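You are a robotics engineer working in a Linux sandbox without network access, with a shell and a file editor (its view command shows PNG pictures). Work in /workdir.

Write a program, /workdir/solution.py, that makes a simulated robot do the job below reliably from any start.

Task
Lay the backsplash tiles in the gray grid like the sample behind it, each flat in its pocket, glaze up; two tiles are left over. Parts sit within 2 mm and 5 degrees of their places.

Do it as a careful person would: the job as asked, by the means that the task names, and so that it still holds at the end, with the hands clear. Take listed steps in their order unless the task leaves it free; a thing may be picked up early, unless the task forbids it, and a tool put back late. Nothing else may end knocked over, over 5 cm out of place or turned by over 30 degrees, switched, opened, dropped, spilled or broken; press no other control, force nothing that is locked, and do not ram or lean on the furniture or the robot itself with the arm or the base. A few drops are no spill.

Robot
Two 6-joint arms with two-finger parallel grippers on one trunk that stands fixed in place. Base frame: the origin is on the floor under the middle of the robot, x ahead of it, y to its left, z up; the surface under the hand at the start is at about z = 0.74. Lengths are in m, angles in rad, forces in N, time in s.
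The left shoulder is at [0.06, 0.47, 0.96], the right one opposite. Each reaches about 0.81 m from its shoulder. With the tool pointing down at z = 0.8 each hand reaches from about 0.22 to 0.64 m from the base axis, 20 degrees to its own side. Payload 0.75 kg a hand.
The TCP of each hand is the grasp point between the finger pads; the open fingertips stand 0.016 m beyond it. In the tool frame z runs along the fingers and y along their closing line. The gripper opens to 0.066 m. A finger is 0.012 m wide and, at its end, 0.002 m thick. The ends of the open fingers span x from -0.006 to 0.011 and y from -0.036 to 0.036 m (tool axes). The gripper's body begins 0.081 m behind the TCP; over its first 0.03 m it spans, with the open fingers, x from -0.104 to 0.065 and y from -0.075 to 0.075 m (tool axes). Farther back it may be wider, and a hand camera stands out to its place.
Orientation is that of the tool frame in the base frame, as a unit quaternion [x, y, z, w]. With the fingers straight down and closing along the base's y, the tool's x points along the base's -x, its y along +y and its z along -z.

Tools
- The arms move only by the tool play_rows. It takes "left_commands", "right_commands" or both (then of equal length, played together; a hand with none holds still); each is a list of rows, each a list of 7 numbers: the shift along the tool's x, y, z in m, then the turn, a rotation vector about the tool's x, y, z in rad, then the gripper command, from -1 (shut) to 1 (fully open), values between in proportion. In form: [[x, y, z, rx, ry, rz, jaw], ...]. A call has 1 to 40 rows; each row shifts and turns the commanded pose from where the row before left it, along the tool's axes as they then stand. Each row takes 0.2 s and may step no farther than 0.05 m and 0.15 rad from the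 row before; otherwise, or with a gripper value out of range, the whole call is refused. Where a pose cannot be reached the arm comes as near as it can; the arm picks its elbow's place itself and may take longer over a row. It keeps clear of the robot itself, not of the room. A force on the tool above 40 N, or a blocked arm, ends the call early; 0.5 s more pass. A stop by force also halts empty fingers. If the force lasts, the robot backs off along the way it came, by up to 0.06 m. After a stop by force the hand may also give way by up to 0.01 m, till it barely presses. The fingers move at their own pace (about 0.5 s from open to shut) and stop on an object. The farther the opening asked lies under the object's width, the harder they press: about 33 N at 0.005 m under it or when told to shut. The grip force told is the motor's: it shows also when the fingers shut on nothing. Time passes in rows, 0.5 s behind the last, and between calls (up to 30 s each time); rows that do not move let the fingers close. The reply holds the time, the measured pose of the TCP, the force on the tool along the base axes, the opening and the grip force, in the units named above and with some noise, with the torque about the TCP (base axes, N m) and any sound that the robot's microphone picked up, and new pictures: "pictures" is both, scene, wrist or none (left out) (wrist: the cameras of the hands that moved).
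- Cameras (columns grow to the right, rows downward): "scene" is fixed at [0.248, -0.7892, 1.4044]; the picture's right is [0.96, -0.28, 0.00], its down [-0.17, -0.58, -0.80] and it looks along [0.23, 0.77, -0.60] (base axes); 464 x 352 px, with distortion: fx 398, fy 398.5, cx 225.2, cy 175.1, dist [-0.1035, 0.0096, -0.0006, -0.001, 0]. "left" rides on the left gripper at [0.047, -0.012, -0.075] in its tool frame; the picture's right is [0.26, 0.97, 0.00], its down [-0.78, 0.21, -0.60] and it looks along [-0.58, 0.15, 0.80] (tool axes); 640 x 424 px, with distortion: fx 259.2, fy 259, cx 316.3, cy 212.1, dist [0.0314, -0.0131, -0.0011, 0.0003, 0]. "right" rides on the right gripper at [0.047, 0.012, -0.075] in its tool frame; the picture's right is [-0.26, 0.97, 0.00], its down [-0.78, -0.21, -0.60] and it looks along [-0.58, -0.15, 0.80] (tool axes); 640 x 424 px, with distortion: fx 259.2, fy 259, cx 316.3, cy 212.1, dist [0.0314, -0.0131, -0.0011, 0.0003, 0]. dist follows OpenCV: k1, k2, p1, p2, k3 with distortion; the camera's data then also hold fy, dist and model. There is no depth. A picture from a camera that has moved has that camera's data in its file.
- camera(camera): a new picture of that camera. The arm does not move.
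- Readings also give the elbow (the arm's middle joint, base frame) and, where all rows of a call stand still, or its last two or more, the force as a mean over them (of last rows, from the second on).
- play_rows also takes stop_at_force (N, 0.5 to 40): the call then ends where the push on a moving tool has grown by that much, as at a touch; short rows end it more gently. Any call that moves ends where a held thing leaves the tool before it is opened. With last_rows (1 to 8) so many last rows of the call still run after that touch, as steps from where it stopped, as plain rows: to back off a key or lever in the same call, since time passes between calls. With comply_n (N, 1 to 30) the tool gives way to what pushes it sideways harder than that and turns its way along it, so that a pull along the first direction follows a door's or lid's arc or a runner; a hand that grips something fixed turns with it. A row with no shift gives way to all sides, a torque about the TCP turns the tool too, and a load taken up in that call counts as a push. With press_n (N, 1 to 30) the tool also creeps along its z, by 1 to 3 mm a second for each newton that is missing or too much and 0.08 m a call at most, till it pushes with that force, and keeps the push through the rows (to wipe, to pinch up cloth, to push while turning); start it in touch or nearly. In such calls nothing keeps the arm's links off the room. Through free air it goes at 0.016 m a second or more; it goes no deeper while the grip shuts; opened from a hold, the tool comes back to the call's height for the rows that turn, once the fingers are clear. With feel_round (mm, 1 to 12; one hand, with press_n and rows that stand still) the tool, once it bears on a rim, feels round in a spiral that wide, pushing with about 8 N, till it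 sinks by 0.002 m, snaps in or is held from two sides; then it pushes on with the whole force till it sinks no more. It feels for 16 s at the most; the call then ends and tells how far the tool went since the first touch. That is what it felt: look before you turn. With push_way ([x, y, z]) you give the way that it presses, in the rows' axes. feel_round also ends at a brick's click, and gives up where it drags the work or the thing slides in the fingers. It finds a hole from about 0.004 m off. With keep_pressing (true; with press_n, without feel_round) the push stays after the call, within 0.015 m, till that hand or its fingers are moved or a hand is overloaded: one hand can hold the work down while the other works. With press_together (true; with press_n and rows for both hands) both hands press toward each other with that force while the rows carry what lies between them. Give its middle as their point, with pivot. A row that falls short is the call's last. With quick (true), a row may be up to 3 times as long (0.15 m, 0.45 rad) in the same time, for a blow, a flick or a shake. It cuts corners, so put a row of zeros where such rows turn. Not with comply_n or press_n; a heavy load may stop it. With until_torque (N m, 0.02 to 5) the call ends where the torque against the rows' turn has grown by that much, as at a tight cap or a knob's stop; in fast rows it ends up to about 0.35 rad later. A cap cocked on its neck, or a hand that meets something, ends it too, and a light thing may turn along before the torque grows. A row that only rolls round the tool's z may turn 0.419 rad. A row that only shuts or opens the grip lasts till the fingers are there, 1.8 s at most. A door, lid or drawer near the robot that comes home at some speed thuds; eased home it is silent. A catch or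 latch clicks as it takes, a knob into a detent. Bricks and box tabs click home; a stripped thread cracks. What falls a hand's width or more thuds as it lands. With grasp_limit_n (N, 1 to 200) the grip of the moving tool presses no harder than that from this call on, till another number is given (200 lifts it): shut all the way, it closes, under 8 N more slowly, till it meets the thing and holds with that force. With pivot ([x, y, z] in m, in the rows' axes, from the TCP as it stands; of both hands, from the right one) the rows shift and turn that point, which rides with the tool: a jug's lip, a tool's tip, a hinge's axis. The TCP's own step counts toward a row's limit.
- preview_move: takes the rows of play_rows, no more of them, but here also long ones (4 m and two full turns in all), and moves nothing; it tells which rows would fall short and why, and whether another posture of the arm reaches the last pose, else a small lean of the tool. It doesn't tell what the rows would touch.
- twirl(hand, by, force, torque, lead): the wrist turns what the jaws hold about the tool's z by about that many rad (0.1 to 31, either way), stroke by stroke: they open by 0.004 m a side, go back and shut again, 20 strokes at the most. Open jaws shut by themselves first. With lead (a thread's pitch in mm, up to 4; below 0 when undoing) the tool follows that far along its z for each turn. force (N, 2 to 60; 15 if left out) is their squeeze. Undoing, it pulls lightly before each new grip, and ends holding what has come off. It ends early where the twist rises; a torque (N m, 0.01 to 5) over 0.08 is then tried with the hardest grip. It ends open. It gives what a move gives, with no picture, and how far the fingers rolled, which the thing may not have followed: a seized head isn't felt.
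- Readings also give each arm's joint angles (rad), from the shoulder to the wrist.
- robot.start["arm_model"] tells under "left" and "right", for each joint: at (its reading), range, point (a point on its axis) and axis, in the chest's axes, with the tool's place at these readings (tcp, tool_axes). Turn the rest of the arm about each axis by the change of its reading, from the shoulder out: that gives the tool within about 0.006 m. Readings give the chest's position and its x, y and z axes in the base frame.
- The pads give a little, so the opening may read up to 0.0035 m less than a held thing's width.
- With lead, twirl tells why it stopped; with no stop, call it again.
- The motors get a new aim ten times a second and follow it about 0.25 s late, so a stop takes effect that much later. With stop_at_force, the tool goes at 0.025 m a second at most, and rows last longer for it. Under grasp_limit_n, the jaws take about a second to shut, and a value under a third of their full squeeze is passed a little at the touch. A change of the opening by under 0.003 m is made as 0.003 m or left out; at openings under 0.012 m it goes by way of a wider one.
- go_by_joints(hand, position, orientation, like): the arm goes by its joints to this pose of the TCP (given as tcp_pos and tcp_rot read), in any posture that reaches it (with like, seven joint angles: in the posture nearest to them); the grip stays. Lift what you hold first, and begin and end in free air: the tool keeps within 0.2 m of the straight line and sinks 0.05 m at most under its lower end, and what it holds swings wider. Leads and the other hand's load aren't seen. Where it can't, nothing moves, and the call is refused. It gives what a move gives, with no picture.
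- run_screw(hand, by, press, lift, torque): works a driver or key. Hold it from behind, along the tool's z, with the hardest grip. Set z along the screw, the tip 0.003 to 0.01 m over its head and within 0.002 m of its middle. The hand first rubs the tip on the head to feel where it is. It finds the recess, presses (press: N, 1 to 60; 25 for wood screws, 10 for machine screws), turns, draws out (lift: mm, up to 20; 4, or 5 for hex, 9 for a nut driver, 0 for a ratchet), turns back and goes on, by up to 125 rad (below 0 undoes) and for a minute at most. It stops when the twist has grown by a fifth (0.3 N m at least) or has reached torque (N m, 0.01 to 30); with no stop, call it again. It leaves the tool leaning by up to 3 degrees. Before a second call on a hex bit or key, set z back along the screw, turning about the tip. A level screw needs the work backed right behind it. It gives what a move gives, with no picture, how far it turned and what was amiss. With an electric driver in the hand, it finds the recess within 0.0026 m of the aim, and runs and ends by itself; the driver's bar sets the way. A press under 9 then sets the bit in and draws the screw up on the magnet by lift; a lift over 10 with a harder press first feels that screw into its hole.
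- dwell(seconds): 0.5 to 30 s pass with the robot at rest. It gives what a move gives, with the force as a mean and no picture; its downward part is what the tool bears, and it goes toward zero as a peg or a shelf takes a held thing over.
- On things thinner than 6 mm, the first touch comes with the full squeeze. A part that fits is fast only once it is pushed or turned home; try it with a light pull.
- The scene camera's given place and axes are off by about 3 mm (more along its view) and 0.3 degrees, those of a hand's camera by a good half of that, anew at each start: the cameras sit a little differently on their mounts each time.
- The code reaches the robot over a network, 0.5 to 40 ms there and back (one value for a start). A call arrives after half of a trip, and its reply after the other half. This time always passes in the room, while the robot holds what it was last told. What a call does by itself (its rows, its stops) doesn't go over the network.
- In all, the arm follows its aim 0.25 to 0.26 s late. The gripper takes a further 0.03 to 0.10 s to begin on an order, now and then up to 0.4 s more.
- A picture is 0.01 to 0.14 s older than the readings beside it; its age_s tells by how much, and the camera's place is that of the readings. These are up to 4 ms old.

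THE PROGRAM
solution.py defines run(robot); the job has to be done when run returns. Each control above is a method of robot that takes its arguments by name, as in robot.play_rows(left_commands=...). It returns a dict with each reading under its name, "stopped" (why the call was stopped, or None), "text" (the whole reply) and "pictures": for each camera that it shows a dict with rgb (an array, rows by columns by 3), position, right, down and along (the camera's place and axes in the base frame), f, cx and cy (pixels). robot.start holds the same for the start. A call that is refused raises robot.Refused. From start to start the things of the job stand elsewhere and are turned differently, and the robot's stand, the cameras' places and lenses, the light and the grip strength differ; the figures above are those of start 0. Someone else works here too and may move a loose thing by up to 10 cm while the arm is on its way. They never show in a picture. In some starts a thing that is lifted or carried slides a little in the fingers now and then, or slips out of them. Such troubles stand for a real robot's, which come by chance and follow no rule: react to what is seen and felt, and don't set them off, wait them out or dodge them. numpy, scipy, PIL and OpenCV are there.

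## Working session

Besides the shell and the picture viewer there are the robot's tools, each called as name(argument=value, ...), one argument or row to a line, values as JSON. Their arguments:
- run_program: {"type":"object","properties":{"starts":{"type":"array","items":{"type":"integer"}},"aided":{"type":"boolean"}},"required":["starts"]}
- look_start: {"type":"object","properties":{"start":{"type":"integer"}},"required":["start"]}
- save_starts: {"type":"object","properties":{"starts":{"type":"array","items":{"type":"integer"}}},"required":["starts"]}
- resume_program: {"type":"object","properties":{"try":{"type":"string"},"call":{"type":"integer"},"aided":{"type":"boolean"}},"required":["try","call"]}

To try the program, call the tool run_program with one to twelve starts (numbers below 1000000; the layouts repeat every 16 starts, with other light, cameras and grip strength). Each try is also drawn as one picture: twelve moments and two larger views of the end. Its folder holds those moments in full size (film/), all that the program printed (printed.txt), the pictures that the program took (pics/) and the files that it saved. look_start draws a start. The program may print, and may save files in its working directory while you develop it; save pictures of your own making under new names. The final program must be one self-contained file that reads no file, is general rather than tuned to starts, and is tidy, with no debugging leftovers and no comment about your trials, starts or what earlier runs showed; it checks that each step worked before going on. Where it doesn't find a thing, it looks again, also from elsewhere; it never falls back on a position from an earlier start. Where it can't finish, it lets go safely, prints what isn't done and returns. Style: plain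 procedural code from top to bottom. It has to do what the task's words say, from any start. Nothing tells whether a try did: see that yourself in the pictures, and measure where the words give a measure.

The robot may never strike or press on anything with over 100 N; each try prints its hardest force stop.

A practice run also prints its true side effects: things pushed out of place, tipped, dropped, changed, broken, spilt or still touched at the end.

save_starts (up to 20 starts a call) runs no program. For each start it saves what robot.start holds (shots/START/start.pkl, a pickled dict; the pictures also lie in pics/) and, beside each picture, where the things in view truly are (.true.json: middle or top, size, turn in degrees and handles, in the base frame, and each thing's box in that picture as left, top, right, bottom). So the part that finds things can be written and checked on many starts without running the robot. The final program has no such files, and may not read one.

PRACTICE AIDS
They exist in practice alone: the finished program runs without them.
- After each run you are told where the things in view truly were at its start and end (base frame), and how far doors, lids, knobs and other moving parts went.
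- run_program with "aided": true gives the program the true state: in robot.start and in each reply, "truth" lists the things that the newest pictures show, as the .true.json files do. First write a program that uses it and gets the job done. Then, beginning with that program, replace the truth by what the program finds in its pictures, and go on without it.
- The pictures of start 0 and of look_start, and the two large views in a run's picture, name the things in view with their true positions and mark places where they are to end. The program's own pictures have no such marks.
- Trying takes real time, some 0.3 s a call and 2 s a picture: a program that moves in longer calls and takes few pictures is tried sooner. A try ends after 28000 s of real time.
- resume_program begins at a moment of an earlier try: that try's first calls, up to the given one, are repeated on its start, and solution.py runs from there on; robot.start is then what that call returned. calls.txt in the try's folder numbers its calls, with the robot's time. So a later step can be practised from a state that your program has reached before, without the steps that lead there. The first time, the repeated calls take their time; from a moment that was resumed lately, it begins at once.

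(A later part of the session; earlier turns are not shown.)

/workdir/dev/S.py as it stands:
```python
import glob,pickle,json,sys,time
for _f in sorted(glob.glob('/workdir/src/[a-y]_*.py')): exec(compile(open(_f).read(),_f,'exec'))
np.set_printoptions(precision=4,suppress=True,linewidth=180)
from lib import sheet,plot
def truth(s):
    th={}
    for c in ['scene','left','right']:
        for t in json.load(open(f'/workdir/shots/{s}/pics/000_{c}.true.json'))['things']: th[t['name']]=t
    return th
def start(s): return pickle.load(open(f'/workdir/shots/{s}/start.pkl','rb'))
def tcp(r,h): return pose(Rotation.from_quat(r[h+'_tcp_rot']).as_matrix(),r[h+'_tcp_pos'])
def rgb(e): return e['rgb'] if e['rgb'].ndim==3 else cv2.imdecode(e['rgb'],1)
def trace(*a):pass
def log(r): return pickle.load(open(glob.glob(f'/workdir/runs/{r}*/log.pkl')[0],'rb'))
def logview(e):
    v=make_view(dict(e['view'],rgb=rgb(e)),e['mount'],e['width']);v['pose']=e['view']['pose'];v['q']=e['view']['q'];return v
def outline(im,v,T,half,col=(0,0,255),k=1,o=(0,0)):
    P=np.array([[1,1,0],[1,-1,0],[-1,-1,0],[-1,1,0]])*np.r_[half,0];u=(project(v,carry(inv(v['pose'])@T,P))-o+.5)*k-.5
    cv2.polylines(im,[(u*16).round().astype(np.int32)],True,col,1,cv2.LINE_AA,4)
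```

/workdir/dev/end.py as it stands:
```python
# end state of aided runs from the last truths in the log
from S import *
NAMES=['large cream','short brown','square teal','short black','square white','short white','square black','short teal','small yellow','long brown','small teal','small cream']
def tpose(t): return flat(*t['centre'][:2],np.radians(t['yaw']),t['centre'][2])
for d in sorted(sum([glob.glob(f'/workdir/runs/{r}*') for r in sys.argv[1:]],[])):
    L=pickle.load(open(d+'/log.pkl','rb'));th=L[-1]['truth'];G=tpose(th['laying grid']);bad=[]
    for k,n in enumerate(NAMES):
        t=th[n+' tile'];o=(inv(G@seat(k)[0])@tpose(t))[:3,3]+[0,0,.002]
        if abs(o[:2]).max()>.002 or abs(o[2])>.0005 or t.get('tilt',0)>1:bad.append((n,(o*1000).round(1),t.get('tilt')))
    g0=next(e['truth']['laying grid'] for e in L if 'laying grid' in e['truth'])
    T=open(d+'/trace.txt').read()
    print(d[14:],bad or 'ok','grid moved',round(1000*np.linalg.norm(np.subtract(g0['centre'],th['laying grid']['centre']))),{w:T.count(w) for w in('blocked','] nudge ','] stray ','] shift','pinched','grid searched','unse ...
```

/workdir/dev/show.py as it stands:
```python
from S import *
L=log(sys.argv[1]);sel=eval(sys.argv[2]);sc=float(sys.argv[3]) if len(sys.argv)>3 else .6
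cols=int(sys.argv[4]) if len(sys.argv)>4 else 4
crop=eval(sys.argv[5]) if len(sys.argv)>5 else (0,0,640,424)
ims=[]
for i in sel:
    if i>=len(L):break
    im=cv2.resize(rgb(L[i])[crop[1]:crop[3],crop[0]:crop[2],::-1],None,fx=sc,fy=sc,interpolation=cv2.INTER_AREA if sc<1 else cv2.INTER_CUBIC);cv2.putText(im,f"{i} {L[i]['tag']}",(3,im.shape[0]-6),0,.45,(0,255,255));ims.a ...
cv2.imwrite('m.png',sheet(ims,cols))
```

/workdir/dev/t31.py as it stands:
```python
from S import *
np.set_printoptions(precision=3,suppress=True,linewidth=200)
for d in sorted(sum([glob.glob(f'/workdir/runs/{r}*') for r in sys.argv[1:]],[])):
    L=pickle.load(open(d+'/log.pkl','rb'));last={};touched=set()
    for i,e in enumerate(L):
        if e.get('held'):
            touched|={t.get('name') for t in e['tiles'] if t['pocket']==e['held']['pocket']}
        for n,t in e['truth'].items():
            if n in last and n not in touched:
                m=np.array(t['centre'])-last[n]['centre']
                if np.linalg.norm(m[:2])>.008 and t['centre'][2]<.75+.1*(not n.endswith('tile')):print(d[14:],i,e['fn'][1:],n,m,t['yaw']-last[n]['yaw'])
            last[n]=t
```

run_program(
  starts=[48,49,50,51,52,53,54,55,56,43,45,47],
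  aided=true,
)

```text
start 48: the program ran to its end; ended at 1771 s after 996 calls; force stops 0; side effects: none; picture: runs/024_start48/film.png
truly, at the start (base frame, m): laying grid middle [0.535, -0.06, 0.748], turned -90.0 degrees; large cream tile middle [0.461, -0.254, 0.746], turned 2.0 degrees; short brown tile middle [0.405, 0.201, 0.746], turned -18.0 degrees; square teal tile middle [0.383, 0.1, 0.746], turned -63.0 degrees; short black tile middle [0.627, -0.363, 0.746], turned -90.0 degrees; square white tile middle [0.572, 0.128, 0.746], turned -100.0 degrees; short white tile middle [0.396, -0.326, 0.746], turned 19.0 degrees; square black tile middle [0.599, -0.252, 0.746], turned -78.0 degrees; short teal tile middle [0.476, 0.127, 0.746], turned 11.0 degrees; small yellow tile middle [0.485, 0.236, 0.746], turned -119.0 degrees; long brown tile middle [0.727, -0.336, 0.746], turned -74.0 degrees; small teal tile middle [0.544, -0.315, 0.746], turned -55.0 degrees; small cream tile middle [0.541, 0.266, 0.746], turned -72.0 degrees; mosaic sample middle [0.692, -0.07, 0.817], turned -87.0 degrees; small white tile middle [0.64, 0.225, 0.746], turned -90.0 degrees
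truly, at the end (base frame, m): laying grid middle [0.516, -0.033, 0.748], turned -89.0 degrees; large cream tile middle [0.543, 0.037, 0.758], turned -89.0 degrees; short brown tile middle [0.544, -0.019, 0.758], turned -179.0 degrees; square teal tile middle [0.544, -0.06, 0.758], turned -89.0 degrees; short black tile middle [0.559, -0.117, 0.758], turned -89.0 degrees; square white tile middle [0.518, -0.117, 0.758], turned -89.0 degrees; short white tile middle [0.486, 0.064, 0.758], turned -179.0 degrees; square black tile middle [0.487, 0.022, 0.758], turned -89.0 degrees; short teal tile middle [0.502, -0.034, 0.758], turned -88.0 degrees; small yellow tile middle [0.502, -0.076, 0.758], turned -179.0 degrees; long brown tile middle [0.474, -0.048, 0.758], turned -89.0 degrees; small teal tile middle [0.475, -0.104, 0.758], turned 1.0 degrees; small cream tile middle [0.475, -0.133, 0.758], turned -89.0 degrees; scrap tray middle [0.52, -0.51, 0.751], turned -90.0 degrees; small white tile middle [0.64, 0.225, 0.746], turned -90.0 degrees
All 12 tiles are laid and were seen flat in their pockets.
calls 996 pics 174 real 1010 cpu 110

start 49: the program ran to its end; ended at 1481 s after 841 calls; force stops 0; side effects: none; picture: runs/024_start49/film.png
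truly, at the start (base frame, m): laying grid middle [0.499, 0.029, 0.748], turned -94.0 degrees; large cream tile middle [0.457, -0.157, 0.746], turned -8.0 degrees; short brown tile middle [0.407, 0.393, 0.746], turned -29.0 degrees; square teal tile middle [0.349, 0.178, 0.746], turned 174.0 degrees; short black tile middle [0.583, -0.249, 0.746], turned -120.0 degrees; square white tile middle [0.52, 0.209, 0.746], turned -98.0 degrees; short white tile middle [0.356, -0.166, 0.746], turned -11.0 degrees; square black tile middle [0.55, -0.15, 0.746], turned -95.0 degrees; short teal tile middle [0.437, 0.248, 0.746], turned 29.0 degrees; small yellow tile middle [0.505, 0.275, 0.746], turned 67.0 degrees; long brown tile middle [0.669, -0.225, 0.746], turned -63.0 degrees; small teal tile middle [0.408, -0.248, 0.746], turned -69.0 degrees; small cream tile middle [0.643, 0.3, 0.746], turned -89.0 degrees; small white tile middle [0.59, 0.325, 0.746], turned -90.0 degrees; square brown tile middle [0.615, 0.24, 0.746], turned -90.0 degrees
truly, at the end (base frame, m): laying grid middle [0.499, 0.032, 0.748], turned -93.0 degrees; large cream tile middle [0.53, 0.1, 0.758], turned -93.0 degrees; short brown tile middle [0.527, 0.045, 0.758], turned 177.0 degrees; square teal tile middle [0.526, 0.003, 0.758], turned 87.0 degrees; short black tile middle [0.537, -0.055, 0.758], turned -92.0 degrees; square white tile middle [0.495, -0.053, 0.758], turned 177.0 degrees; short white tile middle [0.475, 0.131, 0.758], turned -3.0 degrees; square black tile middle [0.473, 0.089, 0.758], turned -92.0 degrees; short teal tile middle [0.485, 0.033, 0.758], turned 87.0 degrees; small yellow tile middle [0.483, -0.009, 0.758], turned -2.0 degrees; long brown tile middle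 [0.455, 0.019, 0.758], turned 87.0 degrees; small teal tile middle [0.454, -0.037, 0.758], turned -92.0 degrees; small cream tile middle [0.452, -0.064, 0.758], turned -92.0 degrees; scrap tray middle [0.47, -0.41, 0.751], turned -90.0 degrees; small white tile middle [0.59, 0.325, 0.746], turned -90.0 degrees; square brown tile middle [0.615, 0.24, 0.746], turned -90.0 degrees
All 12 tiles are laid and were seen flat in their pockets.
calls 841 pics 155 real 856 cpu 88

start 50: the program ran to its end; ended at 1545 s after 837 calls; force stops 0; side effects: none; picture: runs/024_start50/film.png
truly, at the start (base frame, m): laying grid middle [0.471, -0.069, 0.748], turned -20.0 degrees; large cream tile middle [0.376, -0.229, 0.746], turned 12.0 degrees; short brown tile middle [0.568, 0.305, 0.746], turned -19.0 degrees; square teal tile middle [0.402, 0.154, 0.746], turned -93.0 degrees; short black tile middle [0.567, -0.292, 0.746], turned -66.0 degrees; square white tile middle [0.523, 0.127, 0.746], turned -84.0 degrees; short white tile middle [0.4, -0.388, 0.746], turned 122.0 degrees; square black tile middle [0.485, -0.226, 0.746], turned -89.0 degrees; short teal tile middle [0.533, 0.209, 0.746], turned 1.0 degrees; small yellow tile middle [0.402, 0.085, 0.746], turned -106.0 degrees; long brown tile middle [0.623, -0.354, 0.746], turned -80.0 degrees; small teal tile middle [0.389, -0.307, 0.746], turned -60.0 degrees; small cream tile middle [0.488, 0.279, 0.746], turned -87.0 degrees; small white tile middle [0.59, 0.225, 0.746], turned -90.0 degrees; square brown tile middle [0.615, 0.14, 0.746], turned -90.0 degrees; mosaic sample middle [0.719, -0.149, 0.817], turned -85.0 degrees
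truly, at the end (base frame, m): laying grid middle [0.471, -0.07, 0.748], turned -20.0 degrees; large cream tile middle [0.414, -0.02, 0.758], turned -20.0 degrees; short brown tile middle [0.467, -0.038, 0.758], turned -110.0 degrees; square teal tile middle [0.506, -0.052, 0.758], turned -110.0 degrees; short black tile middle [0.565, -0.059, 0.758], turned -20.0 degrees; square white tile middle [0.551, -0.098, 0.758], turned -110.0 degrees; short white tile middle [0.37, -0.063, 0.758], turned -110.0 degrees; square black tile middle [0.409, -0.078, 0.758], turned -110.0 degrees; short teal tile middle [0.467, -0.083, 0.758], turned 160.0 degrees; small yellow tile middle [0.505, -0.097, 0.758], turned -110.0 degrees; long brown tile middle [0.47, -0.114, 0.758], turned 161.0 degrees; small teal tile middle [0.523, -0.133, 0.758], turned -21.0 degrees; small cream tile middle [0.55, -0.143, 0.758], turned 160.0 degrees; scrap tray middle [0.47, -0.51, 0.751], turned -90.0 degrees; small white tile middle [0.59, 0.225, 0.746], turned -90.0 degrees; square brown tile middle [0.615, 0.14, 0.746], turned -90.0 degrees
All 12 tiles are laid and were seen flat in their pockets.
calls 837 pics 158 real 876 cpu 92

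start 51: the program ran to its end; ended at 1265 s after 773 calls; force stops 0; side effects: none; picture: runs/024_start51/film.png
truly, at the start (base frame, m): laying grid middle [0.443, -0.105, 0.748], turned -96.0 degrees; large cream tile middle [0.44, -0.289, 0.746], turned -10.0 degrees; short brown tile middle [0.446, 0.244, 0.746], turned -50.0 degrees; square teal tile middle [0.438, 0.087, 0.746], turned -57.0 degrees; short black tile middle [0.541, -0.292, 0.746], turned -83.0 degrees; square white tile middle [0.585, 0.002, 0.746], turned -123.0 degrees; short white tile middle [0.525, -0.408, 0.746], turned -146.0 degrees; square black tile middle [0.632, -0.302, 0.746], turned 173.0 degrees; short teal tile middle [0.532, 0.109, 0.746], turned 14.0 degrees; small yellow tile middle [0.344, 0.169, 0.746], turned 3.0 degrees; long brown tile middle [0.599, -0.414, 0.746], turned -104.0 degrees; small teal tile middle [0.343, -0.29, 0.746], turned -52.0 degrees; small cream tile middle [0.505, 0.219, 0.746], turned -91.0 degrees; small white tile middle [0.59, 0.175, 0.746], turned -90.0 degrees; square brown tile middle [0.615, 0.09, 0.746], turned -90.0 degrees; mosaic sample middle [0.715, -0.093, 0.817], turned -88.0 degrees
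truly, at the end (base frame, m): laying grid middle [0.444, -0.103, 0.748], turned -96.0 degrees; large cream tile middle [0.48, -0.036, 0.758], turned -96.0 degrees; short brown tile middle [0.474, -0.091, 0.758], turned 174.0 degrees; square teal tile middle [0.469, -0.134, 0.758], turned -95.0 degrees; short black tile middle [0.479, -0.19, 0.758], turned -96.0 degrees; square white tile middle [0.436, -0.186, 0.758], turned -96.0 degrees; short white tile middle [0.426, -0.003, 0.758], turned 175.0 degrees; square black tile middle [0.421, -0.044, 0.758], turned 174.0 degrees; short teal tile middle [0.431, -0.102, 0.758], turned -95.0 degrees; small yellow tile middle [0.426, -0.144, 0.758], turned -5.0 degrees; long brown tile middle [0.401, -0.113, 0.758], turned -95.0 degrees; small teal tile middle [0.396, -0.169, 0.758], turned -6.0 degrees; small cream tile middle [0.393, -0.197, 0.758], turned -96.0 degrees; scrap tray middle [0.47, -0.56, 0.751], turned -90.0 degrees; small white tile middle [0.59, 0.175, 0.746], turned -90.0 degrees
All 12 tiles are laid and were seen flat in their pockets.
calls 773 pics 143 real 796 cpu 84

start 52: the program ran to its end; ended at 1398 s after 742 calls; force stops 0; side effects: none; picture: runs/024_start52/film.png
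truly, at the start (base frame, m): laying grid middle [0.585, -0.106, 0.748], turned -91.0 degrees; large cream tile middle [0.474, -0.295, 0.746], turned 11.0 degrees; short brown tile middle [0.446, 0.138, 0.746], turned 3.0 degrees; square teal tile middle [0.434, -0.043, 0.746], turned -89.0 degrees; short black tile middle [0.603, -0.322, 0.746], turned -97.0 degrees; square white tile middle [0.633, 0.092, 0.746], turned -90.0 degrees; short white tile middle [0.521, -0.455, 0.746], turned -31.0 degrees; square black tile middle [0.69, -0.3, 0.746], turned -87.0 degrees; short teal tile middle [0.533, 0.092, 0.746], turned 1.0 degrees; small yellow tile middle [0.472, 0.081, 0.746], turned -68.0 degrees; long brown tile middle [0.697, -0.389, 0.746], turned -118.0 degrees; small teal tile middle [0.506, -0.396, 0.746], turned -124.0 degrees; small cream tile middle [0.538, 0.18, 0.746], turned -101.0 degrees
truly, at the end (base frame, m): laying grid middle [0.565, -0.011, 0.748], turned -94.0 degrees; large cream tile middle [0.474, -0.295, 0.746], turned 11.0 degrees; short brown tile middle [0.594, 0.001, 0.758], turned 177.0 degrees; square teal tile middle [0.592, -0.041, 0.758], turned -94.0 degrees; short black tile middle [0.602, -0.097, 0.758], turned -93.0 degrees; square white tile middle [0.638, 0.135, 0.746], turned -94.0 degrees; short white tile middle [0.543, 0.088, 0.758], turned -4.0 degrees; square black tile middle [0.541, 0.046, 0.758], turned -4.0 degrees; short teal tile middle [0.552, -0.011, 0.758], turned -94.0 degrees; small yellow tile middle [0.549, -0.052, 0.758], turned -94.0 degrees; long brown tile middle [0.522, -0.023, 0.758], turned -94.0 degrees; small teal tile middle [0.519, -0.079, 0.758], turned -93.0 degrees; small cream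 tile middle [0.518, -0.106, 0.758], turned 177.0 degrees; scrap tray middle [0.57, -0.56, 0.751], turned -90.0 degrees
Not done: no tile is seated in the pocket that begins in row 1, column 1 of the grid.
Not done: no tile is seated in the pocket that begins in row 2, column 7 of the grid.
calls 742 pics 128 real 914 cpu 139

start 53: the program ran to its end; ended at 1318 s after 725 calls; force stops 0; side effects: none; picture: runs/024_start53/film.png
truly, at the start (base frame, m): laying grid middle [0.397, -0.012, 0.748], turned -12.0 degrees; large cream tile middle [0.391, -0.165, 0.746], turned -20.0 degrees; short brown tile middle [0.454, 0.361, 0.746], turned 1.0 degrees; square teal tile middle [0.365, 0.16, 0.746], turned -71.0 degrees; short black tile middle [0.51, -0.293, 0.746], turned -69.0 degrees; square white tile middle [0.52, 0.148, 0.746], turned -101.0 degrees; short white tile middle [0.531, -0.36, 0.746], turned -17.0 degrees; square black tile middle [0.545, -0.204, 0.746], turned -94.0 degrees; short teal tile middle [0.534, 0.225, 0.746], turned -146.0 degrees; small yellow tile middle [0.442, 0.191, 0.746], turned -56.0 degrees; long brown tile middle [0.626, -0.325, 0.746], turned -84.0 degrees; small teal tile middle [0.408, -0.239, 0.746], turned -85.0 degrees; small cream tile middle [0.565, 0.344, 0.746], turned -75.0 degrees; small white tile middle [0.59, 0.275, 0.746], turned -90.0 degrees; square brown tile middle [0.615, 0.19, 0.746], turned -90.0 degrees; mosaic sample middle [0.704, -0.066, 0.817], turned -98.0 degrees
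truly, at the end (base frame, m): laying grid middle [0.397, -0.013, 0.748], turned -12.0 degrees; large cream tile middle [0.334, 0.03, 0.758], turned -12.0 degrees; short brown tile middle [0.389, 0.018, 0.758], turned 78.0 degrees; square teal tile middle [0.43, 0.009, 0.758], turned -102.0 degrees; short black tile middle [0.488, 0.01, 0.758], turned 167.0 degrees; square white tile middle [0.479, -0.03, 0.758], turned -102.0 degrees; short white tile middle [0.295, -0.019, 0.758], turned 78.0 degrees; square black tile middle [0.336, -0.029, 0.758], turned -12.0 degrees; short teal tile middle [0.394, -0.026, 0.758], turned 167.0 degrees; small yellow tile middle [0.435, -0.035, 0.758], turned -102.0 degrees; long brown tile middle [0.401, -0.057, 0.758], turned 168.0 degrees; small teal tile middle [0.456, -0.069, 0.758], turned -104.0 degrees; small cream tile middle [0.484, -0.075, 0.758], turned -102.0 degrees; scrap tray middle [0.47, -0.46, 0.751], turned -90.0 degrees; tap handle middle [0.473, -0.61, 0.876], turned -90.0 degrees; brass ferrule middle [0.473, -0.61, 0.836], turned -90.0 degrees
All 12 tiles are laid and were seen flat in their pockets.
calls 725 pics 141 real 800 cpu 98

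start 54: the program ran to its end; ended at 1289 s after 783 calls; force stops 0; side effects: none; picture: runs/024_start54/film.png
truly, at the start (base frame, m): laying grid middle [0.483, -0.06, 0.748], turned -107.0 degrees; large cream tile middle [0.389, -0.252, 0.746], turned -18.0 degrees; short brown tile middle [0.337, 0.283, 0.746], turned -12.0 degrees; square teal tile middle [0.385, 0.127, 0.746], turned -82.0 degrees; short black tile middle [0.506, -0.34, 0.746], turned -74.0 degrees; square white tile middle [0.529, 0.13, 0.746], turned -97.0 degrees; short white tile middle [0.382, -0.344, 0.746], turned -20.0 degrees; square black tile middle [0.546, -0.246, 0.746], turned -102.0 degrees; short teal tile middle [0.515, 0.197, 0.746], turned 0.0 degrees; small yellow tile middle [0.39, 0.208, 0.746], turned -105.0 degrees; long brown tile middle [0.638, -0.385, 0.746], turned 109.0 degrees; small teal tile middle [0.448, -0.335, 0.746], turned 128.0 degrees; small cream tile middle [0.493, 0.27, 0.746], turned -100.0 degrees; small white tile middle [0.59, 0.225, 0.746], turned -90.0 degrees; mosaic sample middle [0.685, -0.082, 0.817], turned -95.0 degrees; square brown tile middle [0.615, 0.14, 0.746], turned -90.0 degrees
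truly, at the end (base frame, m): laying grid middle [0.484, -0.061, 0.748], turned -106.0 degrees; large cream tile middle [0.531, -0.001, 0.758], turned -106.0 degrees; short brown tile middle [0.514, -0.055, 0.758], turned 164.0 degrees; square teal tile middle [0.503, -0.096, 0.758], turned -106.0 degrees; short black tile middle [0.501, -0.153, 0.758], turned -106.0 degrees; square white tile middle [0.46, -0.141, 0.758], turned 164.0 degrees; short white tile middle [0.485, 0.041, 0.758], turned -16.0 degrees; square black tile middle [0.472, 0.001, 0.758], turned -106.0 degrees; short teal tile middle [0.471, -0.056, 0.758], turned -106.0 degrees; small yellow tile middle [0.458, -0.097, 0.758], turned 164.0 degrees; long brown tile middle [0.439, -0.063, 0.758], turned -106.0 degrees; small teal tile middle [0.424, -0.116, 0.758], turned 164.0 degrees; small cream tile middle [0.416, -0.143, 0.758], turned 164.0 degrees; scrap tray middle [0.47, -0.51, 0.751], turned -90.0 degrees; tap handle middle [0.473, -0.66, 0.876], turned -90.0 degrees; faucet bonnet middle [0.473, -0.66, 0.817], turned -90.0 degrees
All 12 tiles are laid and were seen flat in their pockets.
calls 783 pics 143 real 799 cpu 83

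start 55: the program ran to its end; ended at 1569 s after 843 calls; force stops 0; side effects: none; picture: runs/024_start55/film.png
truly, at the start (base frame, m): laying grid middle [0.543, -0.007, 0.748], turned -82.0 degrees; large cream tile middle [0.397, -0.185, 0.746], turned 19.0 degrees; short brown tile middle [0.389, 0.297, 0.746], turned 21.0 degrees; square teal tile middle [0.416, 0.157, 0.746], turned -94.0 degrees; short black tile middle [0.553, -0.279, 0.746], turned -100.0 degrees; square white tile middle [0.582, 0.17, 0.746], turned -8.0 degrees; short white tile middle [0.427, -0.303, 0.746], turned -24.0 degrees; square black tile middle [0.553, -0.188, 0.746], turned -71.0 degrees; short teal tile middle [0.493, 0.184, 0.746], turned -4.0 degrees; small yellow tile middle [0.586, 0.236, 0.746], turned -98.0 degrees; long brown tile middle [0.622, -0.331, 0.746], turned -57.0 degrees; small teal tile middle [0.481, -0.167, 0.746], turned -96.0 degrees; small cream tile middle [0.599, 0.341, 0.746], turned -90.0 degrees; small white tile middle [0.64, 0.275, 0.746], turned -90.0 degrees; square brown tile middle [0.665, 0.19, 0.746], turned -90.0 degrees
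truly, at the end (base frame, m): laying grid middle [0.534, 0.003, 0.748], turned -82.0 degrees; large cream tile middle [0.553, 0.076, 0.758], turned -82.0 degrees; short brown tile middle [0.56, 0.021, 0.758], turned 8.0 degrees; square teal tile middle [0.565, -0.021, 0.758], turned -172.0 degrees; short black tile middle [0.587, -0.075, 0.758], turned -82.0 degrees; square white tile middle [0.546, -0.08, 0.758], turned -82.0 degrees; short white tile middle [0.492, 0.096, 0.758], turned 8.0 degrees; square black tile middle [0.498, 0.054, 0.758], turned 8.0 degrees; short teal tile middle [0.52, 0.001, 0.758], turned 99.0 degrees; small yellow tile middle [0.525, -0.04, 0.758], turned -82.0 degrees; long brown tile middle [0.494, -0.018, 0.758], turned 98.0 degrees; small teal tile middle [0.501, -0.072, 0.758], turned -82.0 degrees; small cream tile middle [0.505, -0.1, 0.758], turned -173.0 degrees; scrap tray middle [0.52, -0.46, 0.751], turned -90.0 degrees; tap handle middle [0.523, -0.61, 0.876], turned -90.0 degrees; faucet bonnet middle [0.523, -0.61, 0.817], turned -90.0 degrees
All 12 tiles are laid and were seen flat in their pockets.
calls 843 pics 151 real 895 cpu 93

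start 56: the program ran to its end; ended at 1536 s after 857 calls; force stops 0; side effects: none; picture: runs/024_start56/film.png
truly, at the start (base frame, m): laying grid middle [0.539, -0.054, 0.748], turned -37.0 degrees; large cream tile middle [0.397, -0.25, 0.746], turned -23.0 degrees; short brown tile middle [0.368, 0.209, 0.746], turned -44.0 degrees; square teal tile middle [0.495, 0.129, 0.746], turned -89.0 degrees; short black tile middle [0.567, -0.345, 0.746], turned -34.0 degrees; square white tile middle [0.565, 0.139, 0.746], turned -87.0 degrees; short white tile middle [0.493, -0.403, 0.746], turned -18.0 degrees; square black tile middle [0.573, -0.247, 0.746], turned -91.0 degrees; short teal tile middle [0.497, 0.243, 0.746], turned -1.0 degrees; small yellow tile middle [0.432, 0.144, 0.746], turned -70.0 degrees; long brown tile middle [0.653, -0.284, 0.746], turned -74.0 degrees; small teal tile middle [0.419, -0.335, 0.746], turned -102.0 degrees; small cream tile middle [0.63, 0.281, 0.746], turned -101.0 degrees; scrap tray middle [0.52, -0.51, 0.751], turned -90.0 degrees; mosaic sample middle [0.788, -0.095, 0.817], turned -80.0 degrees
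truly, at the end (base frame, m): laying grid middle [0.539, -0.054, 0.748], turned -36.0 degrees; large cream tile middle [0.5, 0.01, 0.758], turned 144.0 degrees; short brown tile middle [0.544, -0.023, 0.758], turned -126.0 degrees; square teal tile middle [0.578, -0.048, 0.758], turned 144.0 degrees; short black tile middle [0.632, -0.07, 0.758], turned -36.0 degrees; square white tile middle [0.607, -0.104, 0.758], turned -126.0 degrees; short white tile middle [0.443, -0.018, 0.758], turned 54.0 degrees; square black tile middle [0.477, -0.044, 0.758], turned -126.0 degrees; short teal tile middle [0.531, -0.065, 0.758], turned -36.0 degrees; small yellow tile middle [0.564, -0.09, 0.758], turned -126.0 degrees; long brown tile middle [0.525, -0.096, 0.758], turned -36.0 degrees; small teal tile middle [0.57, -0.129, 0.758], turned -127.0 degrees; small cream tile middle [0.593, -0.146, 0.758], turned -127.0 degrees; scrap tray middle [0.52, -0.51, 0.751], turned -90.0 degrees; tap handle middle [0.523, -0.66, 0.876], turned -90.0 degrees; brass ferrule middle [0.523, -0.66, 0.836], turned -90.0 degrees
All 12 tiles are laid and were seen flat in their pockets.
calls 857 pics 163 real 879 cpu 91

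start 43: the program ran to its end; ended at 1176 s after 654 calls; force stops 0; side effects: none; picture: runs/024_start43/film.png
truly, at the start (base frame, m): laying grid middle [0.449, -0.016, 0.748], turned -104.0 degrees; large cream tile middle [0.418, -0.205, 0.746], turned 5.0 degrees; short brown tile middle [0.448, 0.315, 0.746], turned 9.0 degrees; square teal tile middle [0.407, 0.18, 0.746], turned 41.0 degrees; short black tile middle [0.584, -0.246, 0.746], turned -101.0 degrees; square white tile middle [0.52, 0.185, 0.746], turned -70.0 degrees; short white tile middle [0.529, -0.338, 0.746], turned 26.0 degrees; square black tile middle [0.524, -0.203, 0.746], turned -89.0 degrees; short teal tile middle [0.514, 0.257, 0.746], turned -2.0 degrees; small yellow tile middle [0.344, 0.266, 0.746], turned 154.0 degrees; long brown tile middle [0.641, -0.248, 0.746], turned -87.0 degrees; small teal tile middle [0.336, -0.267, 0.746], turned -81.0 degrees; small cream tile middle [0.521, 0.346, 0.746], turned -62.0 degrees; small white tile middle [0.59, 0.275, 0.746], turned -90.0 degrees; square brown tile middle [0.615, 0.19, 0.746], turned -90.0 degrees; mosaic sample middle [0.712, -0.031, 0.817], turned -110.0 degrees
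truly, at the end (base frame, m): laying grid middle [0.449, -0.016, 0.748], turned -103.0 degrees; large cream tile middle [0.492, 0.046, 0.758], turned -103.0 degrees; short brown tile middle [0.479, -0.008, 0.758], turned -13.0 degrees; square teal tile middle [0.47, -0.05, 0.758], turned -13.0 degrees; short black tile middle [0.471, -0.108, 0.758], turned -103.0 degrees; square white tile middle [0.429, -0.098, 0.758], turned -103.0 degrees; short white tile middle [0.444, 0.086, 0.758], turned -13.0 degrees; square black tile middle [0.434, 0.045, 0.758], turned -103.0 degrees; short teal tile middle [0.435, -0.012, 0.758], turned 77.0 degrees; small yellow tile middle [0.426, -0.054, 0.758], turned 77.0 degrees; long brown tile middle [0.404, -0.02, 0.758], turned -103.0 degrees; small teal tile middle [0.392, -0.074, 0.758], turned -13.0 degrees; small cream tile middle [0.386, -0.101, 0.758], turned -103.0 degrees; scrap tray middle [0.47, -0.46, 0.751], turned -90.0 degrees; tap handle middle [0.473, -0.61, 0.876], turned -90.0 degrees; faucet bonnet middle [0.473, -0.61, 0.817], turned -90.0 degrees
All 12 tiles are laid and were seen flat in their pockets.
calls 654 pics 127 real 708 cpu 78

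start 45: the program ran to its end; ended at 1226 s after 706 calls; force stops 0; side effects: none; picture: runs/024_start45/film.png
truly, at the start (base frame, m): laying grid middle [0.454, 0.038, 0.748], turned -112.0 degrees; large cream tile middle [0.442, -0.157, 0.746], turned 0.0 degrees; short brown tile middle [0.453, 0.401, 0.746], turned -106.0 degrees; square teal tile middle [0.443, 0.24, 0.746], turned -99.0 degrees; short black tile middle [0.598, -0.152, 0.746], turned -105.0 degrees; square white tile middle [0.538, 0.224, 0.746], turned -98.0 degrees; short white tile middle [0.514, -0.222, 0.746], turned 161.0 degrees; square black tile middle [0.534, -0.151, 0.746], turned -98.0 degrees; short teal tile middle [0.531, 0.297, 0.746], turned -2.0 degrees; small yellow tile middle [0.352, 0.217, 0.746], turned -74.0 degrees; long brown tile middle [0.646, -0.263, 0.746], turned -121.0 degrees; small teal tile middle [0.436, -0.25, 0.746], turned -93.0 degrees; small cream tile middle [0.528, 0.384, 0.746], turned -110.0 degrees; mosaic sample middle [0.718, 0.009, 0.817], turned -95.0 degrees; small white tile middle [0.59, 0.325, 0.746], turned -90.0 degrees; square brown tile middle [0.615, 0.24, 0.746], turned -90.0 degrees
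truly, at the end (base frame, m): laying grid middle [0.452, 0.04, 0.748], turned -112.0 degrees; large cream tile middle [0.504, 0.094, 0.758], turned -112.0 degrees; short brown tile middle [0.483, 0.042, 0.758], turned 157.0 degrees; square teal tile middle [0.467, 0.003, 0.758], turned -112.0 degrees; short black tile middle [0.461, -0.054, 0.758], turned -112.0 degrees; square white tile middle [0.42, -0.039, 0.758], turned -112.0 degrees; short white tile middle [0.462, 0.141, 0.758], turned 158.0 degrees; square black tile middle [0.446, 0.102, 0.758], turned -111.0 degrees; short teal tile middle [0.439, 0.045, 0.758], turned 68.0 degrees; small yellow tile middle [0.423, 0.006, 0.758], turned -22.0 degrees; long brown tile middle [0.407, 0.042, 0.758], turned -112.0 degrees; small teal tile middle [0.387, -0.01, 0.758], turned -114.0 degrees; scrap tray middle [0.47, -0.41, 0.751], turned -90.0 degrees; tap handle middle [0.473, -0.56, 0.876], turned -90.0 degrees; faucet bonnet middle [0.473, -0.56, 0.817], turned -90.0 degrees; small white tile middle [0.59, 0.325, 0.746], turned -90.0 degrees
All 12 tiles are laid and were seen flat in their pockets.
calls 706 pics 135 real 761 cpu 92

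start 47: the program ran to its end; ended at 1486 s after 835 calls; force stops 0; side effects: none; picture: runs/024_start47/film.png
truly, at the start (base frame, m): laying grid middle [0.53, 0.001, 0.748], turned -93.0 degrees; large cream tile middle [0.332, -0.09, 0.746], turned -24.0 degrees; short brown tile middle [0.343, 0.255, 0.746], turned 29.0 degrees; square teal tile middle [0.392, 0.065, 0.746], turned -116.0 degrees; short black tile middle [0.432, -0.188, 0.746], turned -102.0 degrees; square white tile middle [0.432, 0.187, 0.746], turned -81.0 degrees; short white tile middle [0.356, -0.34, 0.746], turned -131.0 degrees; square black tile middle [0.508, -0.179, 0.746], turned 109.0 degrees; short teal tile middle [0.537, 0.194, 0.746], turned 20.0 degrees; small yellow tile middle [0.337, 0.195, 0.746], turned -75.0 degrees; long brown tile middle [0.575, -0.209, 0.746], turned -94.0 degrees; small teal tile middle [0.455, -0.26, 0.746], turned 153.0 degrees; small cream tile middle [0.501, 0.336, 0.746], turned 86.0 degrees; small white tile middle [0.59, 0.275, 0.746], turned -90.0 degrees; square brown tile middle [0.615, 0.19, 0.746], turned -90.0 degrees; mosaic sample middle [0.73, -0.066, 0.817], turned -68.0 degrees
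truly, at the end (base frame, m): laying grid middle [0.521, 0.01, 0.748], turned -92.0 degrees; large cream tile middle [0.553, 0.079, 0.758], turned -92.0 degrees; short brown tile middle [0.549, 0.022, 0.758], turned 178.0 degrees; square teal tile middle [0.548, -0.019, 0.758], turned -92.0 degrees; short black tile middle [0.559, -0.076, 0.758], turned -92.0 degrees; square white tile middle [0.518, -0.074, 0.758], turned -93.0 degrees; short white tile middle [0.497, 0.11, 0.758], turned -3.0 degrees; square black tile middle [0.495, 0.068, 0.758], turned 178.0 degrees; short teal tile middle [0.507, 0.011, 0.758], turned -92.0 degrees; small yellow tile middle [0.505, -0.032, 0.758], turned -93.0 degrees; long brown tile middle [0.478, -0.003, 0.758], turned -92.0 degrees; small teal tile middle [0.476, -0.058, 0.758], turned 177.0 degrees; small cream tile middle [0.474, -0.086, 0.758], turned -2.0 degrees; scrap tray middle [0.47, -0.46, 0.751], turned -90.0 degrees; small white tile middle [0.59, 0.275, 0.746], turned -90.0 degrees; square brown tile middle [0.615, 0.19, 0.746], turned -90.0 degrees
All 12 tiles are laid and were seen flat in their pockets.
calls 835 pics 156 real 884 cpu 92
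```

```bash
cd /workdir/dev && python end.py 024; python t31.py 024_start52; grep -E "=====|pinched|pulled|drawn|grid searched|EXCEPTION|shift" ../runs/024_start52/trace.txt | cut -c1-200
```

```text
024_start43 ok grid moved 0 {'blocked': 2, 'unsettled': 2}
024_start45 ok grid moved 3 {'blocked': 2, 'unsettled': 4}
024_start47 ok grid moved 13 {'blocked': 6, 'pinched': 1, 'unsettled': 2}
024_start48 ok grid moved 33 {'blocked': 5, '] shift': 1, 'pinched': 1, 'unsettled': 7}
024_start49 ok grid moved 3 {'blocked': 6, '] shift': 1, 'unsettled': 4}
024_start50 ok grid moved 1 {'blocked': 3, 'unsettled': 4}
024_start51 ok grid moved 2 {'blocked': 6, 'unsettled': 3}
024_start52 [('large cream', array([359.7, -99. , -12. ]), 0), ('square white', array([-234.7,   62.6,  -12. ]), 0)] grid moved 97 {'blocked': 4, 'pinched': 3, 'grid searched': 1, 'unsettled': 3}
024_start53 ok grid moved 1 {'blocked': 3, '] nudge ': 1, '] stray ': 1, 'unsettled': 2}
024_start54 ok grid moved 1 {'blocked': 2, 'unsettled': 7}
024_start55 ok grid moved 13 {'blocked': 1, '] shift': 1, 'pinched': 1, 'unsettled': 2}
024_start56 ok grid moved 0 {'blocked': 3, '] shift': 1, 'unsettled': 1}
024_start52 23 ['draw_grid_near', 'attempt'] laying grid [0.006 0.03  0.   ] 1.0
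024_start52 28 ['look_at', 'seek_grid'] laying grid [-0.035  0.03   0.   ] -3.0
024_start52 28 ['look_at', 'seek_grid'] square white tile [-0.002  0.009  0.   ] -5.0
024_start52 121 ['look_at', 'seek_grid'] laying grid [0.007 0.032 0.   ] -1.0
024_start52 121 ['look_at', 'seek_grid'] square white tile [0.006 0.031 0.   ] -1.0
[81 p24] grid searched ((193), (0.98))
[96 p26] pinched 0.0 [ 3.3  -1.22 -5.34 -6.77 -2.76 -3.  ] [-0.05 -0.05  0.  ]
[97 p26] pulled 0.0 [ 3.56 -0.31 -5.34 -5.08 -7.55  1.36]
[103 p27] drawn [-49.5 -49.5   0. ]
[113 p28] pinched 0.0018 [ 0.3   0.94 -2.36  7.97 -4.77  3.84] [-0.05  0.05  0.  ]
[114 p28] pulled 0.0018 [ 16.98  19.01  -2.07  21.29 -15.17  34.88]
[119 p29] drawn [-84.23 -19.14   0.  ]
[119 p29] ===== small yellow tile False ('right', array([0.01, 0.01]), 0, (2.1), (1.0), True)
[162 p36] ===== short teal tile False ('left', array([0.01, 0.03]), 0, (0.3), (0.3), False)
[184 p39] ===== short teal tile False ('right', array([0.03, 0.01]), 0, (0.2), (0.6), True)
[222 p46] ===== small teal tile False ('right', array([0.01, 0.01]), 0, (0.0), (0.1), True)
[325 p61] ===== short brown tile False ('left', array([0.01, 0.03]), 0, (0.0), (0.0), False)
[344 p64] ===== short brown tile False ('right', array([0.03, 0.01]), 0, (2.3), (3.3), True)
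[394 p71] ===== long brown tile False ('right', array([0.04, 0.01]), 0, (1.8), (1.0), True)
[436 p78] ===== square teal tile False ('right', array([0.03, 0.03]), 0, (0.2), (1.6), True)
[494 p86] ===== square white tile False None
[494 p86] ===== square black tile False ('right', array([0.03, 0.03]), 0, (1.6), (2.4), True)
[540 p93] ===== small cream tile False ('left', array([0.01, 0.01]), 0, (0.1), (0.1), False)
[561 p96] ===== small cream tile False ('right', array([0.01, 0.01]), 0, (0.1), (0.1), True)
[602 p103] ===== short black tile False ('right', array([0.03, 0.01]), 0, (0.2), (0.8), True)
[634 p110] ===== short white tile False ('right', array([0.03, 0.01]), 0, (0.0), (0.0), False)
[652 p113] ===== short white tile False ('left', array([0.01, 0.03]), 0, (0.2), (0.7), True)
[707 p121] pinched 0.0018 [ -1.79  -0.5   -2.18 -11.75   1.51  -5.14] [-0.01  0.06  0.  ]
[708 p121] pulled 0.0018 [-17.49  23.99  -2.2    7.9   -0.55  30.7 ]
[714 p122] drawn [-92.72  37.46   0.  ]
[714 p122] ===== square white tile False None
[714 p122] ===== square white tile False None
[714 p122] ===== square white tile False None
[714 p122] ===== square white tile False None
[714 p122] ===== square white tile False None
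[714 p122] ===== square white tile False None
[714 p122] ===== square white tile False None
[714 p122] ===== square white tile False None
[714 p122] ===== square white tile False None
[714 p122] ===== square white tile False None
[714 p122] ===== square white tile False None
```

```bash
cd /workdir/dev && sed -n '/match 11/,/===== small yellow/p' ../runs/024_start52/trace.txt | cut -c1-200; grep -E "pinched|pulled|drawn" ../runs/02[34]*/trace.txt | cut -c9-140; python show.py 024_start52 "[22,23,24,25,26,27]" 0.6 3
```

```text
[74 p23] match 11 [-0.37  0.06  0.22] [-0.26 -0.03  0.19] 0.04 [0.54 0.18] small cream tile
[74 p23] travel 0 0 37
[78 p23] travel 0 0 15
[81 p24] grid 26 147 0.77 0.25 [-2.01  5.51  0.73  1.32 -0.57  6.68]
[81 p24] grid searched ((193), (0.98))
[81 p24] grid 14 193 0.98 0.97 [-0.02  0.01  0.71  2.61  0.79  0.14]
[81 p24] travel 0 0 5
[84 p25] travel 0 0 27
[87 p26] grid 26 373 0.99 0.98 [ 0.45  0.37  0.6  -1.08  3.78 -0.92]
[91 p26] settled 3 [-0.17  0.73  0.59  6.    9.84  0.4 ]
[96 p26] pinched 0.0 [ 3.3  -1.22 -5.34 -6.77 -2.76 -3.  ] [-0.05 -0.05  0.  ]
[97 p26] pulled 0.0 [ 3.56 -0.31 -5.34 -5.08 -7.55  1.36]
[99 p26] travel 0 0 26
[103 p27] drawn [-49.5 -49.5   0. ]
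[103 p27] travel 0 0 8
[106 p28] grid 26 238 0.94 0.93 [ 0.36 -0.38  0.82  0.18 -0.72 -1.21]
[108 p28] settled 1 [-0.19  0.84 -1.34  6.6  -6.13  3.84]
[113 p28] pinched 0.0018 [ 0.3   0.94 -2.36  7.97 -4.77  3.84] [-0.05  0.05  0.  ]
[114 p28] pulled 0.0018 [ 16.98  19.01  -2.07  21.29 -15.17  34.88]
[116 p28] travel 0 0 3
[119 p29] drawn [-84.23 -19.14   0.  ]
[119 p29] ===== small yellow tile False ('right', array([0.01, 0.01]), 0, (2.1), (1.0), True)
023_start36/trace.txt:[87 p24] pinched 0.0019 [ 1.52 -1.37 -1.17 -6.27 -3.99  2.62] [-0.04 -0.02  0.  ]
023_start36/trace.txt:[88 p24] pulled 0.0019 [ 2.3   0.61 -1.35 -0.03 -1.    1.35]
023_start36/trace.txt:[93 p25] drawn [-32.79 -15.98   0.  ]
023_start36/trace.txt:[103 p26] pinched 0.0019 [ 1.03  0.42 -2.19  7.23  7.48 -0.86] [-0.01  0.    0.  ]
023_start36/trace.txt:[104 p26] pulled 0.0019 [-0.28 -2.8  -2.49  7.2   7.31  1.56]
023_start36/trace.txt:[110 p27] drawn [-31.76 -15.79   0.  ]
023_start36/trace.txt:[120 p28] pinched 0.0019 [-1.57  1.02 -1.75  7.54  8.43 -2.9 ] [-0.01  0.    0.  ]
023_start36/trace.txt:[121 p28] pulled 0.0019 [-3.01 -1.16 -1.42  3.24  3.85  1.91]
023_start36/trace.txt:[127 p29] drawn [-32.35 -16.59   0.  ]
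023_start39/trace.txt:[80 p22] pinched 0.0019 [  1.23   0.53  -2.02   0.94 -12.82  -3.69] [-0.02  0.01  0.  ]
023_start39/trace.txt:[81 p22] pulled 0.0019 [ 2.76 -2.5  -1.78 -4.83 -7.37 -5.58]
023_start39/trace.txt:[86 p23] drawn [-15.99   9.79   0.  ]
023_start58/trace.txt:[85 p22] pinched 0.002 [-0.04 -0.44 -1.23  1.32  2.24 -1.64] [-0.03 -0.03  0.  ]
023_start58/trace.txt:[86 p22] pulled 0.002 [-1.07 -1.63 -1.33 -3.04  5.93 -2.67]
023_start58/trace.txt:[92 p23] drawn [-28.46 -28.19   0.  ]
024_start47/trace.txt:[79 p22] pinched 0.002 [  0.86  -0.08  -2.07 -11.45  -6.2    0.56] [-0.02  0.01  0.  ]
024_start47/trace.txt:[80 p22] pulled 0.002 [  2.6   -3.32  -2.02 -17.99  -7.73  -0.54]
024_start47/trace.txt:[85 p23] drawn [-10.83   8.06   0.  ]
024_start48/trace.txt:[81 p23] pinched 0.0019 [ 1.52  0.69 -2.01  6.58 -4.07 -1.55] [-0.02  0.02  0.  ]
024_start48/trace.txt:[82 p23] pulled 0.0019 [ 0.28  0.39 -2.01  5.98  0.58 -7.53]
024_start48/trace.txt:[87 p24] drawn [-21.88  22.65   0.  ]
024_start52/trace.txt:[96 p26] pinched 0.0 [ 3.3  -1.22 -5.34 -6.77 -2.76 -3.  ] [-0.05 -0.05  0.  ]
024_start52/trace.txt:[97 p26] pulled 0.0 [ 3.56 -0.31 -5.34 -5.08 -7.55  1.36]
024_start52/trace.txt:[103 p27] drawn [-49.5 -49.5   0. ]
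024_start52/trace.txt:[113 p28] pinched 0.0018 [ 0.3   0.94 -2.36  7.97 -4.77  3.84] [-0.05  0.05  0.  ]
024_start52/trace.txt:[114 p28] pulled 0.0018 [ 16.98  19.01  -2.07  21.29 -15.17  34.88]
024_start52/trace.txt:[119 p29] drawn [-84.23 -19.14   0.  ]
024_start52/trace.txt:[707 p121] pinched 0.0018 [ -1.79  -0.5   -2.18 -11.75   1.51  -5.14] [-0.01  0.06  0.  ]
024_start52/trace.txt:[708 p121] pulled 0.0018 [-17.49  23.99  -2.2    7.9   -0.55  30.7 ]
024_start52/trace.txt:[714 p122] drawn [-92.72  37.46   0.  ]
024_start55/trace.txt:[79 p22] pinched 0.002 [-0.96 -0.41 -1.99 -9.92  1.34  0.48] [-0.02  0.01  0.  ]
024_start55/trace.txt:[80 p22] pulled 0.002 [ -0.42  -5.44  -2.15 -17.04   8.38  -0.39]
024_start55/trace.txt:[85 p23] drawn [-13.06   9.03   0.  ]
```

View /workdir/dev/m.png

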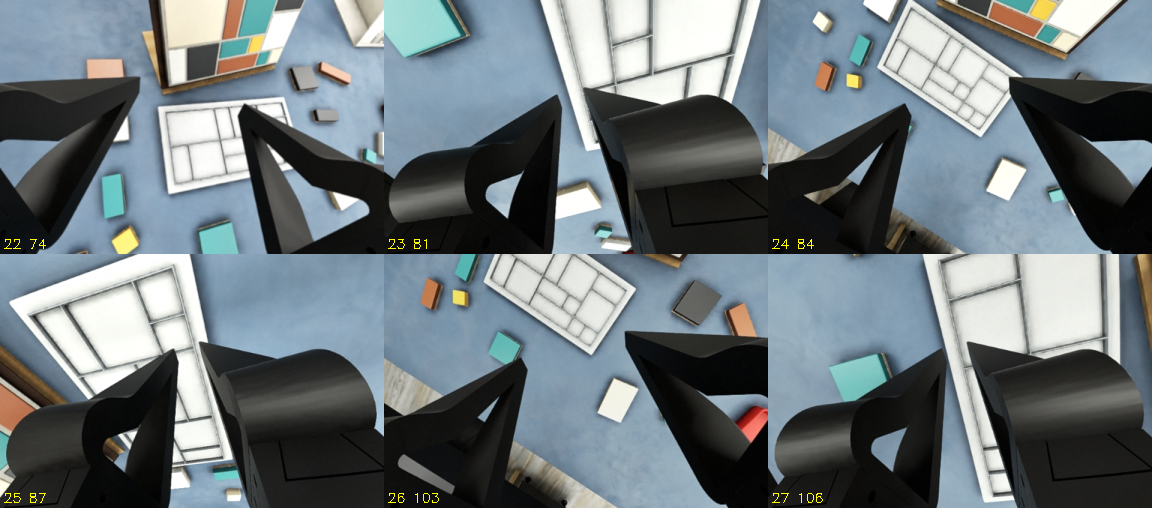

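```bash
cd /workdir/dev && python - <<'E'
from S import *
np.set_printoptions(precision=3,suppress=True,linewidth=200)
seen=set()
for d in sorted(glob.glob('/workdir/runs/0[12]*')):
    try:L=pickle.load(open(d+'/log.pkl','rb'))
    except: continue
    last={};touched=set();s=d.split('start')[1]
    for i,e in enumerate(L):
        if 'tiles' not in e or 'fn' not in e:break
        if e.get('held'):
            touched|={t.get('name') for t in e['tiles'] if t['pocket']==e['held']['pocket']}
        for n,t in e['truth'].items():
            if n in last and n not in touched:
                m=np.array(t['centre'])-last[n]['centre']
                if np.linalg.norm(m[:2])>.012 and t['centre'][2]<.75+.1*(not n.endswith('tile')) and e['fn'][2] not in('seek_grid','find_near') and (s,n) not in seen:
                    seen.add((s,n));print(d[14:],i,e['fn'][1:],n,np.array(last[n]['centre'][:2]),m[:2],t['yaw']-last[n]['yaw'])
            last[n]=t
E
```

```text
013_start4 22 ook_at laying grid [ 0.585 -0.106] [-0.035 -0.016] 0.0
013_start9 142 ook_at short black tile [ 0.314 -0.183] [-0.032 -0.046] -6.0
015_start0 21 ook_at laying grid [ 0.535 -0.06 ] [-0.014  0.013] 0.0
015_start0 68 ight_tile square white tile [ 0.347 -0.03 ] [ 0.008 -0.085] -2.0
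015_start0 129 ook_at long brown tile [ 0.727 -0.336] [-0.059  0.001] -48.0
015_start3 33 ight_tile short teal tile [ 0.32  -0.033] [0.029 0.094] -7.0
015_start5 170 ight_tile square black tile [ 0.545 -0.203] [ 0.    -0.021] -8.0
015_start6 22 ight_tile square teal tile [0.385 0.127] [-0.064 -0.01 ] 0.0
015_start7 21 ook_at short teal tile [0.493 0.184] [-0.022  0.095] -3.0
015_start7 25 ook_at laying grid [ 0.543 -0.007] [-0.016  0.01 ] 0.0
016_start10 21 ook_at laying grid [ 0.522 -0.036] [-0.029 -0.029] 0.0
016_start10 110 ook_at long brown tile [ 0.705 -0.269] [-0.067 -0.018] -21.0
016_start11 90 ook_at long brown tile [ 0.641 -0.247] [-0.066 -0.025] 0.0
016_start14 21 ook_at laying grid [ 0.578 -0.006] [-0.027 -0.025] 1.0
016_start14 123 ook_at long brown tile [ 0.695 -0.259] [-0.064 -0.017] -33.0
016_start2 19 ight_tile laying grid [ 0.471 -0.069] [-0.069  0.03 ] -2.0
016_start7 47 ook_at long brown tile [ 0.622 -0.331] [-0.016  0.013] 7.0
016_start7 49 ight_tile short black tile [ 0.553 -0.279] [-0.056 -0.051] -6.0
016_start8 148 ight_tile laying grid [ 0.536 -0.053] [-0.008 -0.016] 7.0
016_start8 160 ook_at long brown tile [ 0.653 -0.284] [-0.065 -0.017] -10.0
019_start9 20 ['sight_tile', 'take'] square teal tile [0.418 0.125] [-0.075 -0.004] -1.0
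019_start9 300 ['near_views', 'check'] laying grid [ 0.464 -0.062] [0.01  0.013] -1.0
020_start18 51 ['take', 'advance'] short black tile [ 0.567 -0.292] [-0.092 -0.028] 0.0
020_start20 33 ['take', 'advance'] short teal tile [0.533 0.092] [ 0.037 -0.066] 8.0
020_start21 19 ['take', 'advance'] small yellow tile [0.442 0.191] [-0.017 -0.051] 6.0
020_start22 37 ['sight_tile', 'take'] small teal tile [ 0.448 -0.335] [-0.01  -0.073] -10.0
021_start24 64 ['sight_tile', 'take'] short brown tile [0.368 0.209] [ 0.034 -0.08 ] 1.0
021_start29 101 ['sight_tile', 'take'] small cream tile [0.528 0.384] [-0.057  0.018] 0.0
022_start32 21 ['draw_grid_near', 'attempt'] laying grid [ 0.535 -0.06 ] [-0.085 -0.02 ] 1.0
022_start37 51 ['sight_tile', 'take'] large cream tile [ 0.391 -0.165] [-0.09   0.027] 0.0
022_start42 40 ['sight_tile', 'take'] square white tile [0.583 0.115] [-0.058  0.008] 1.0
022_start44 21 ['sight_tile', 'take'] short brown tile [0.51  0.186] [ 0.068 -0.029] -1.0
023_start33 21 ['sight_tile', 'take'] small yellow tile [0.505 0.275] [-0.012  0.094] -1.0
023_start58 23 ['sight_tile', 'take'] small cream tile [0.575 0.269] [0.054 0.059] 6.0
024_start45 57 ['sight_tile', 'take'] square white tile [0.538 0.224] [-0.023  0.05 ] -6.0
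024_start47 23 ['sight_tile', 'take'] square white tile [0.432 0.187] [0.059 0.07 ] 4.0
024_start51 59 ['sight_tile', 'take'] long brown tile [ 0.599 -0.414] [ 0.    -0.058] 0.0
024_start52 23 ['draw_grid_near', 'attempt'] laying grid [ 0.585 -0.106] [0.006 0.03 ] 1.0
024_start55 37 ['sight_tile', 'take'] square black tile [ 0.553 -0.188] [ 0.077 -0.046] 2.0
024_start56 48 ['sight_tile', 'take'] large cream tile [ 0.397 -0.25 ] [-0.085 -0.041] 9.0
```

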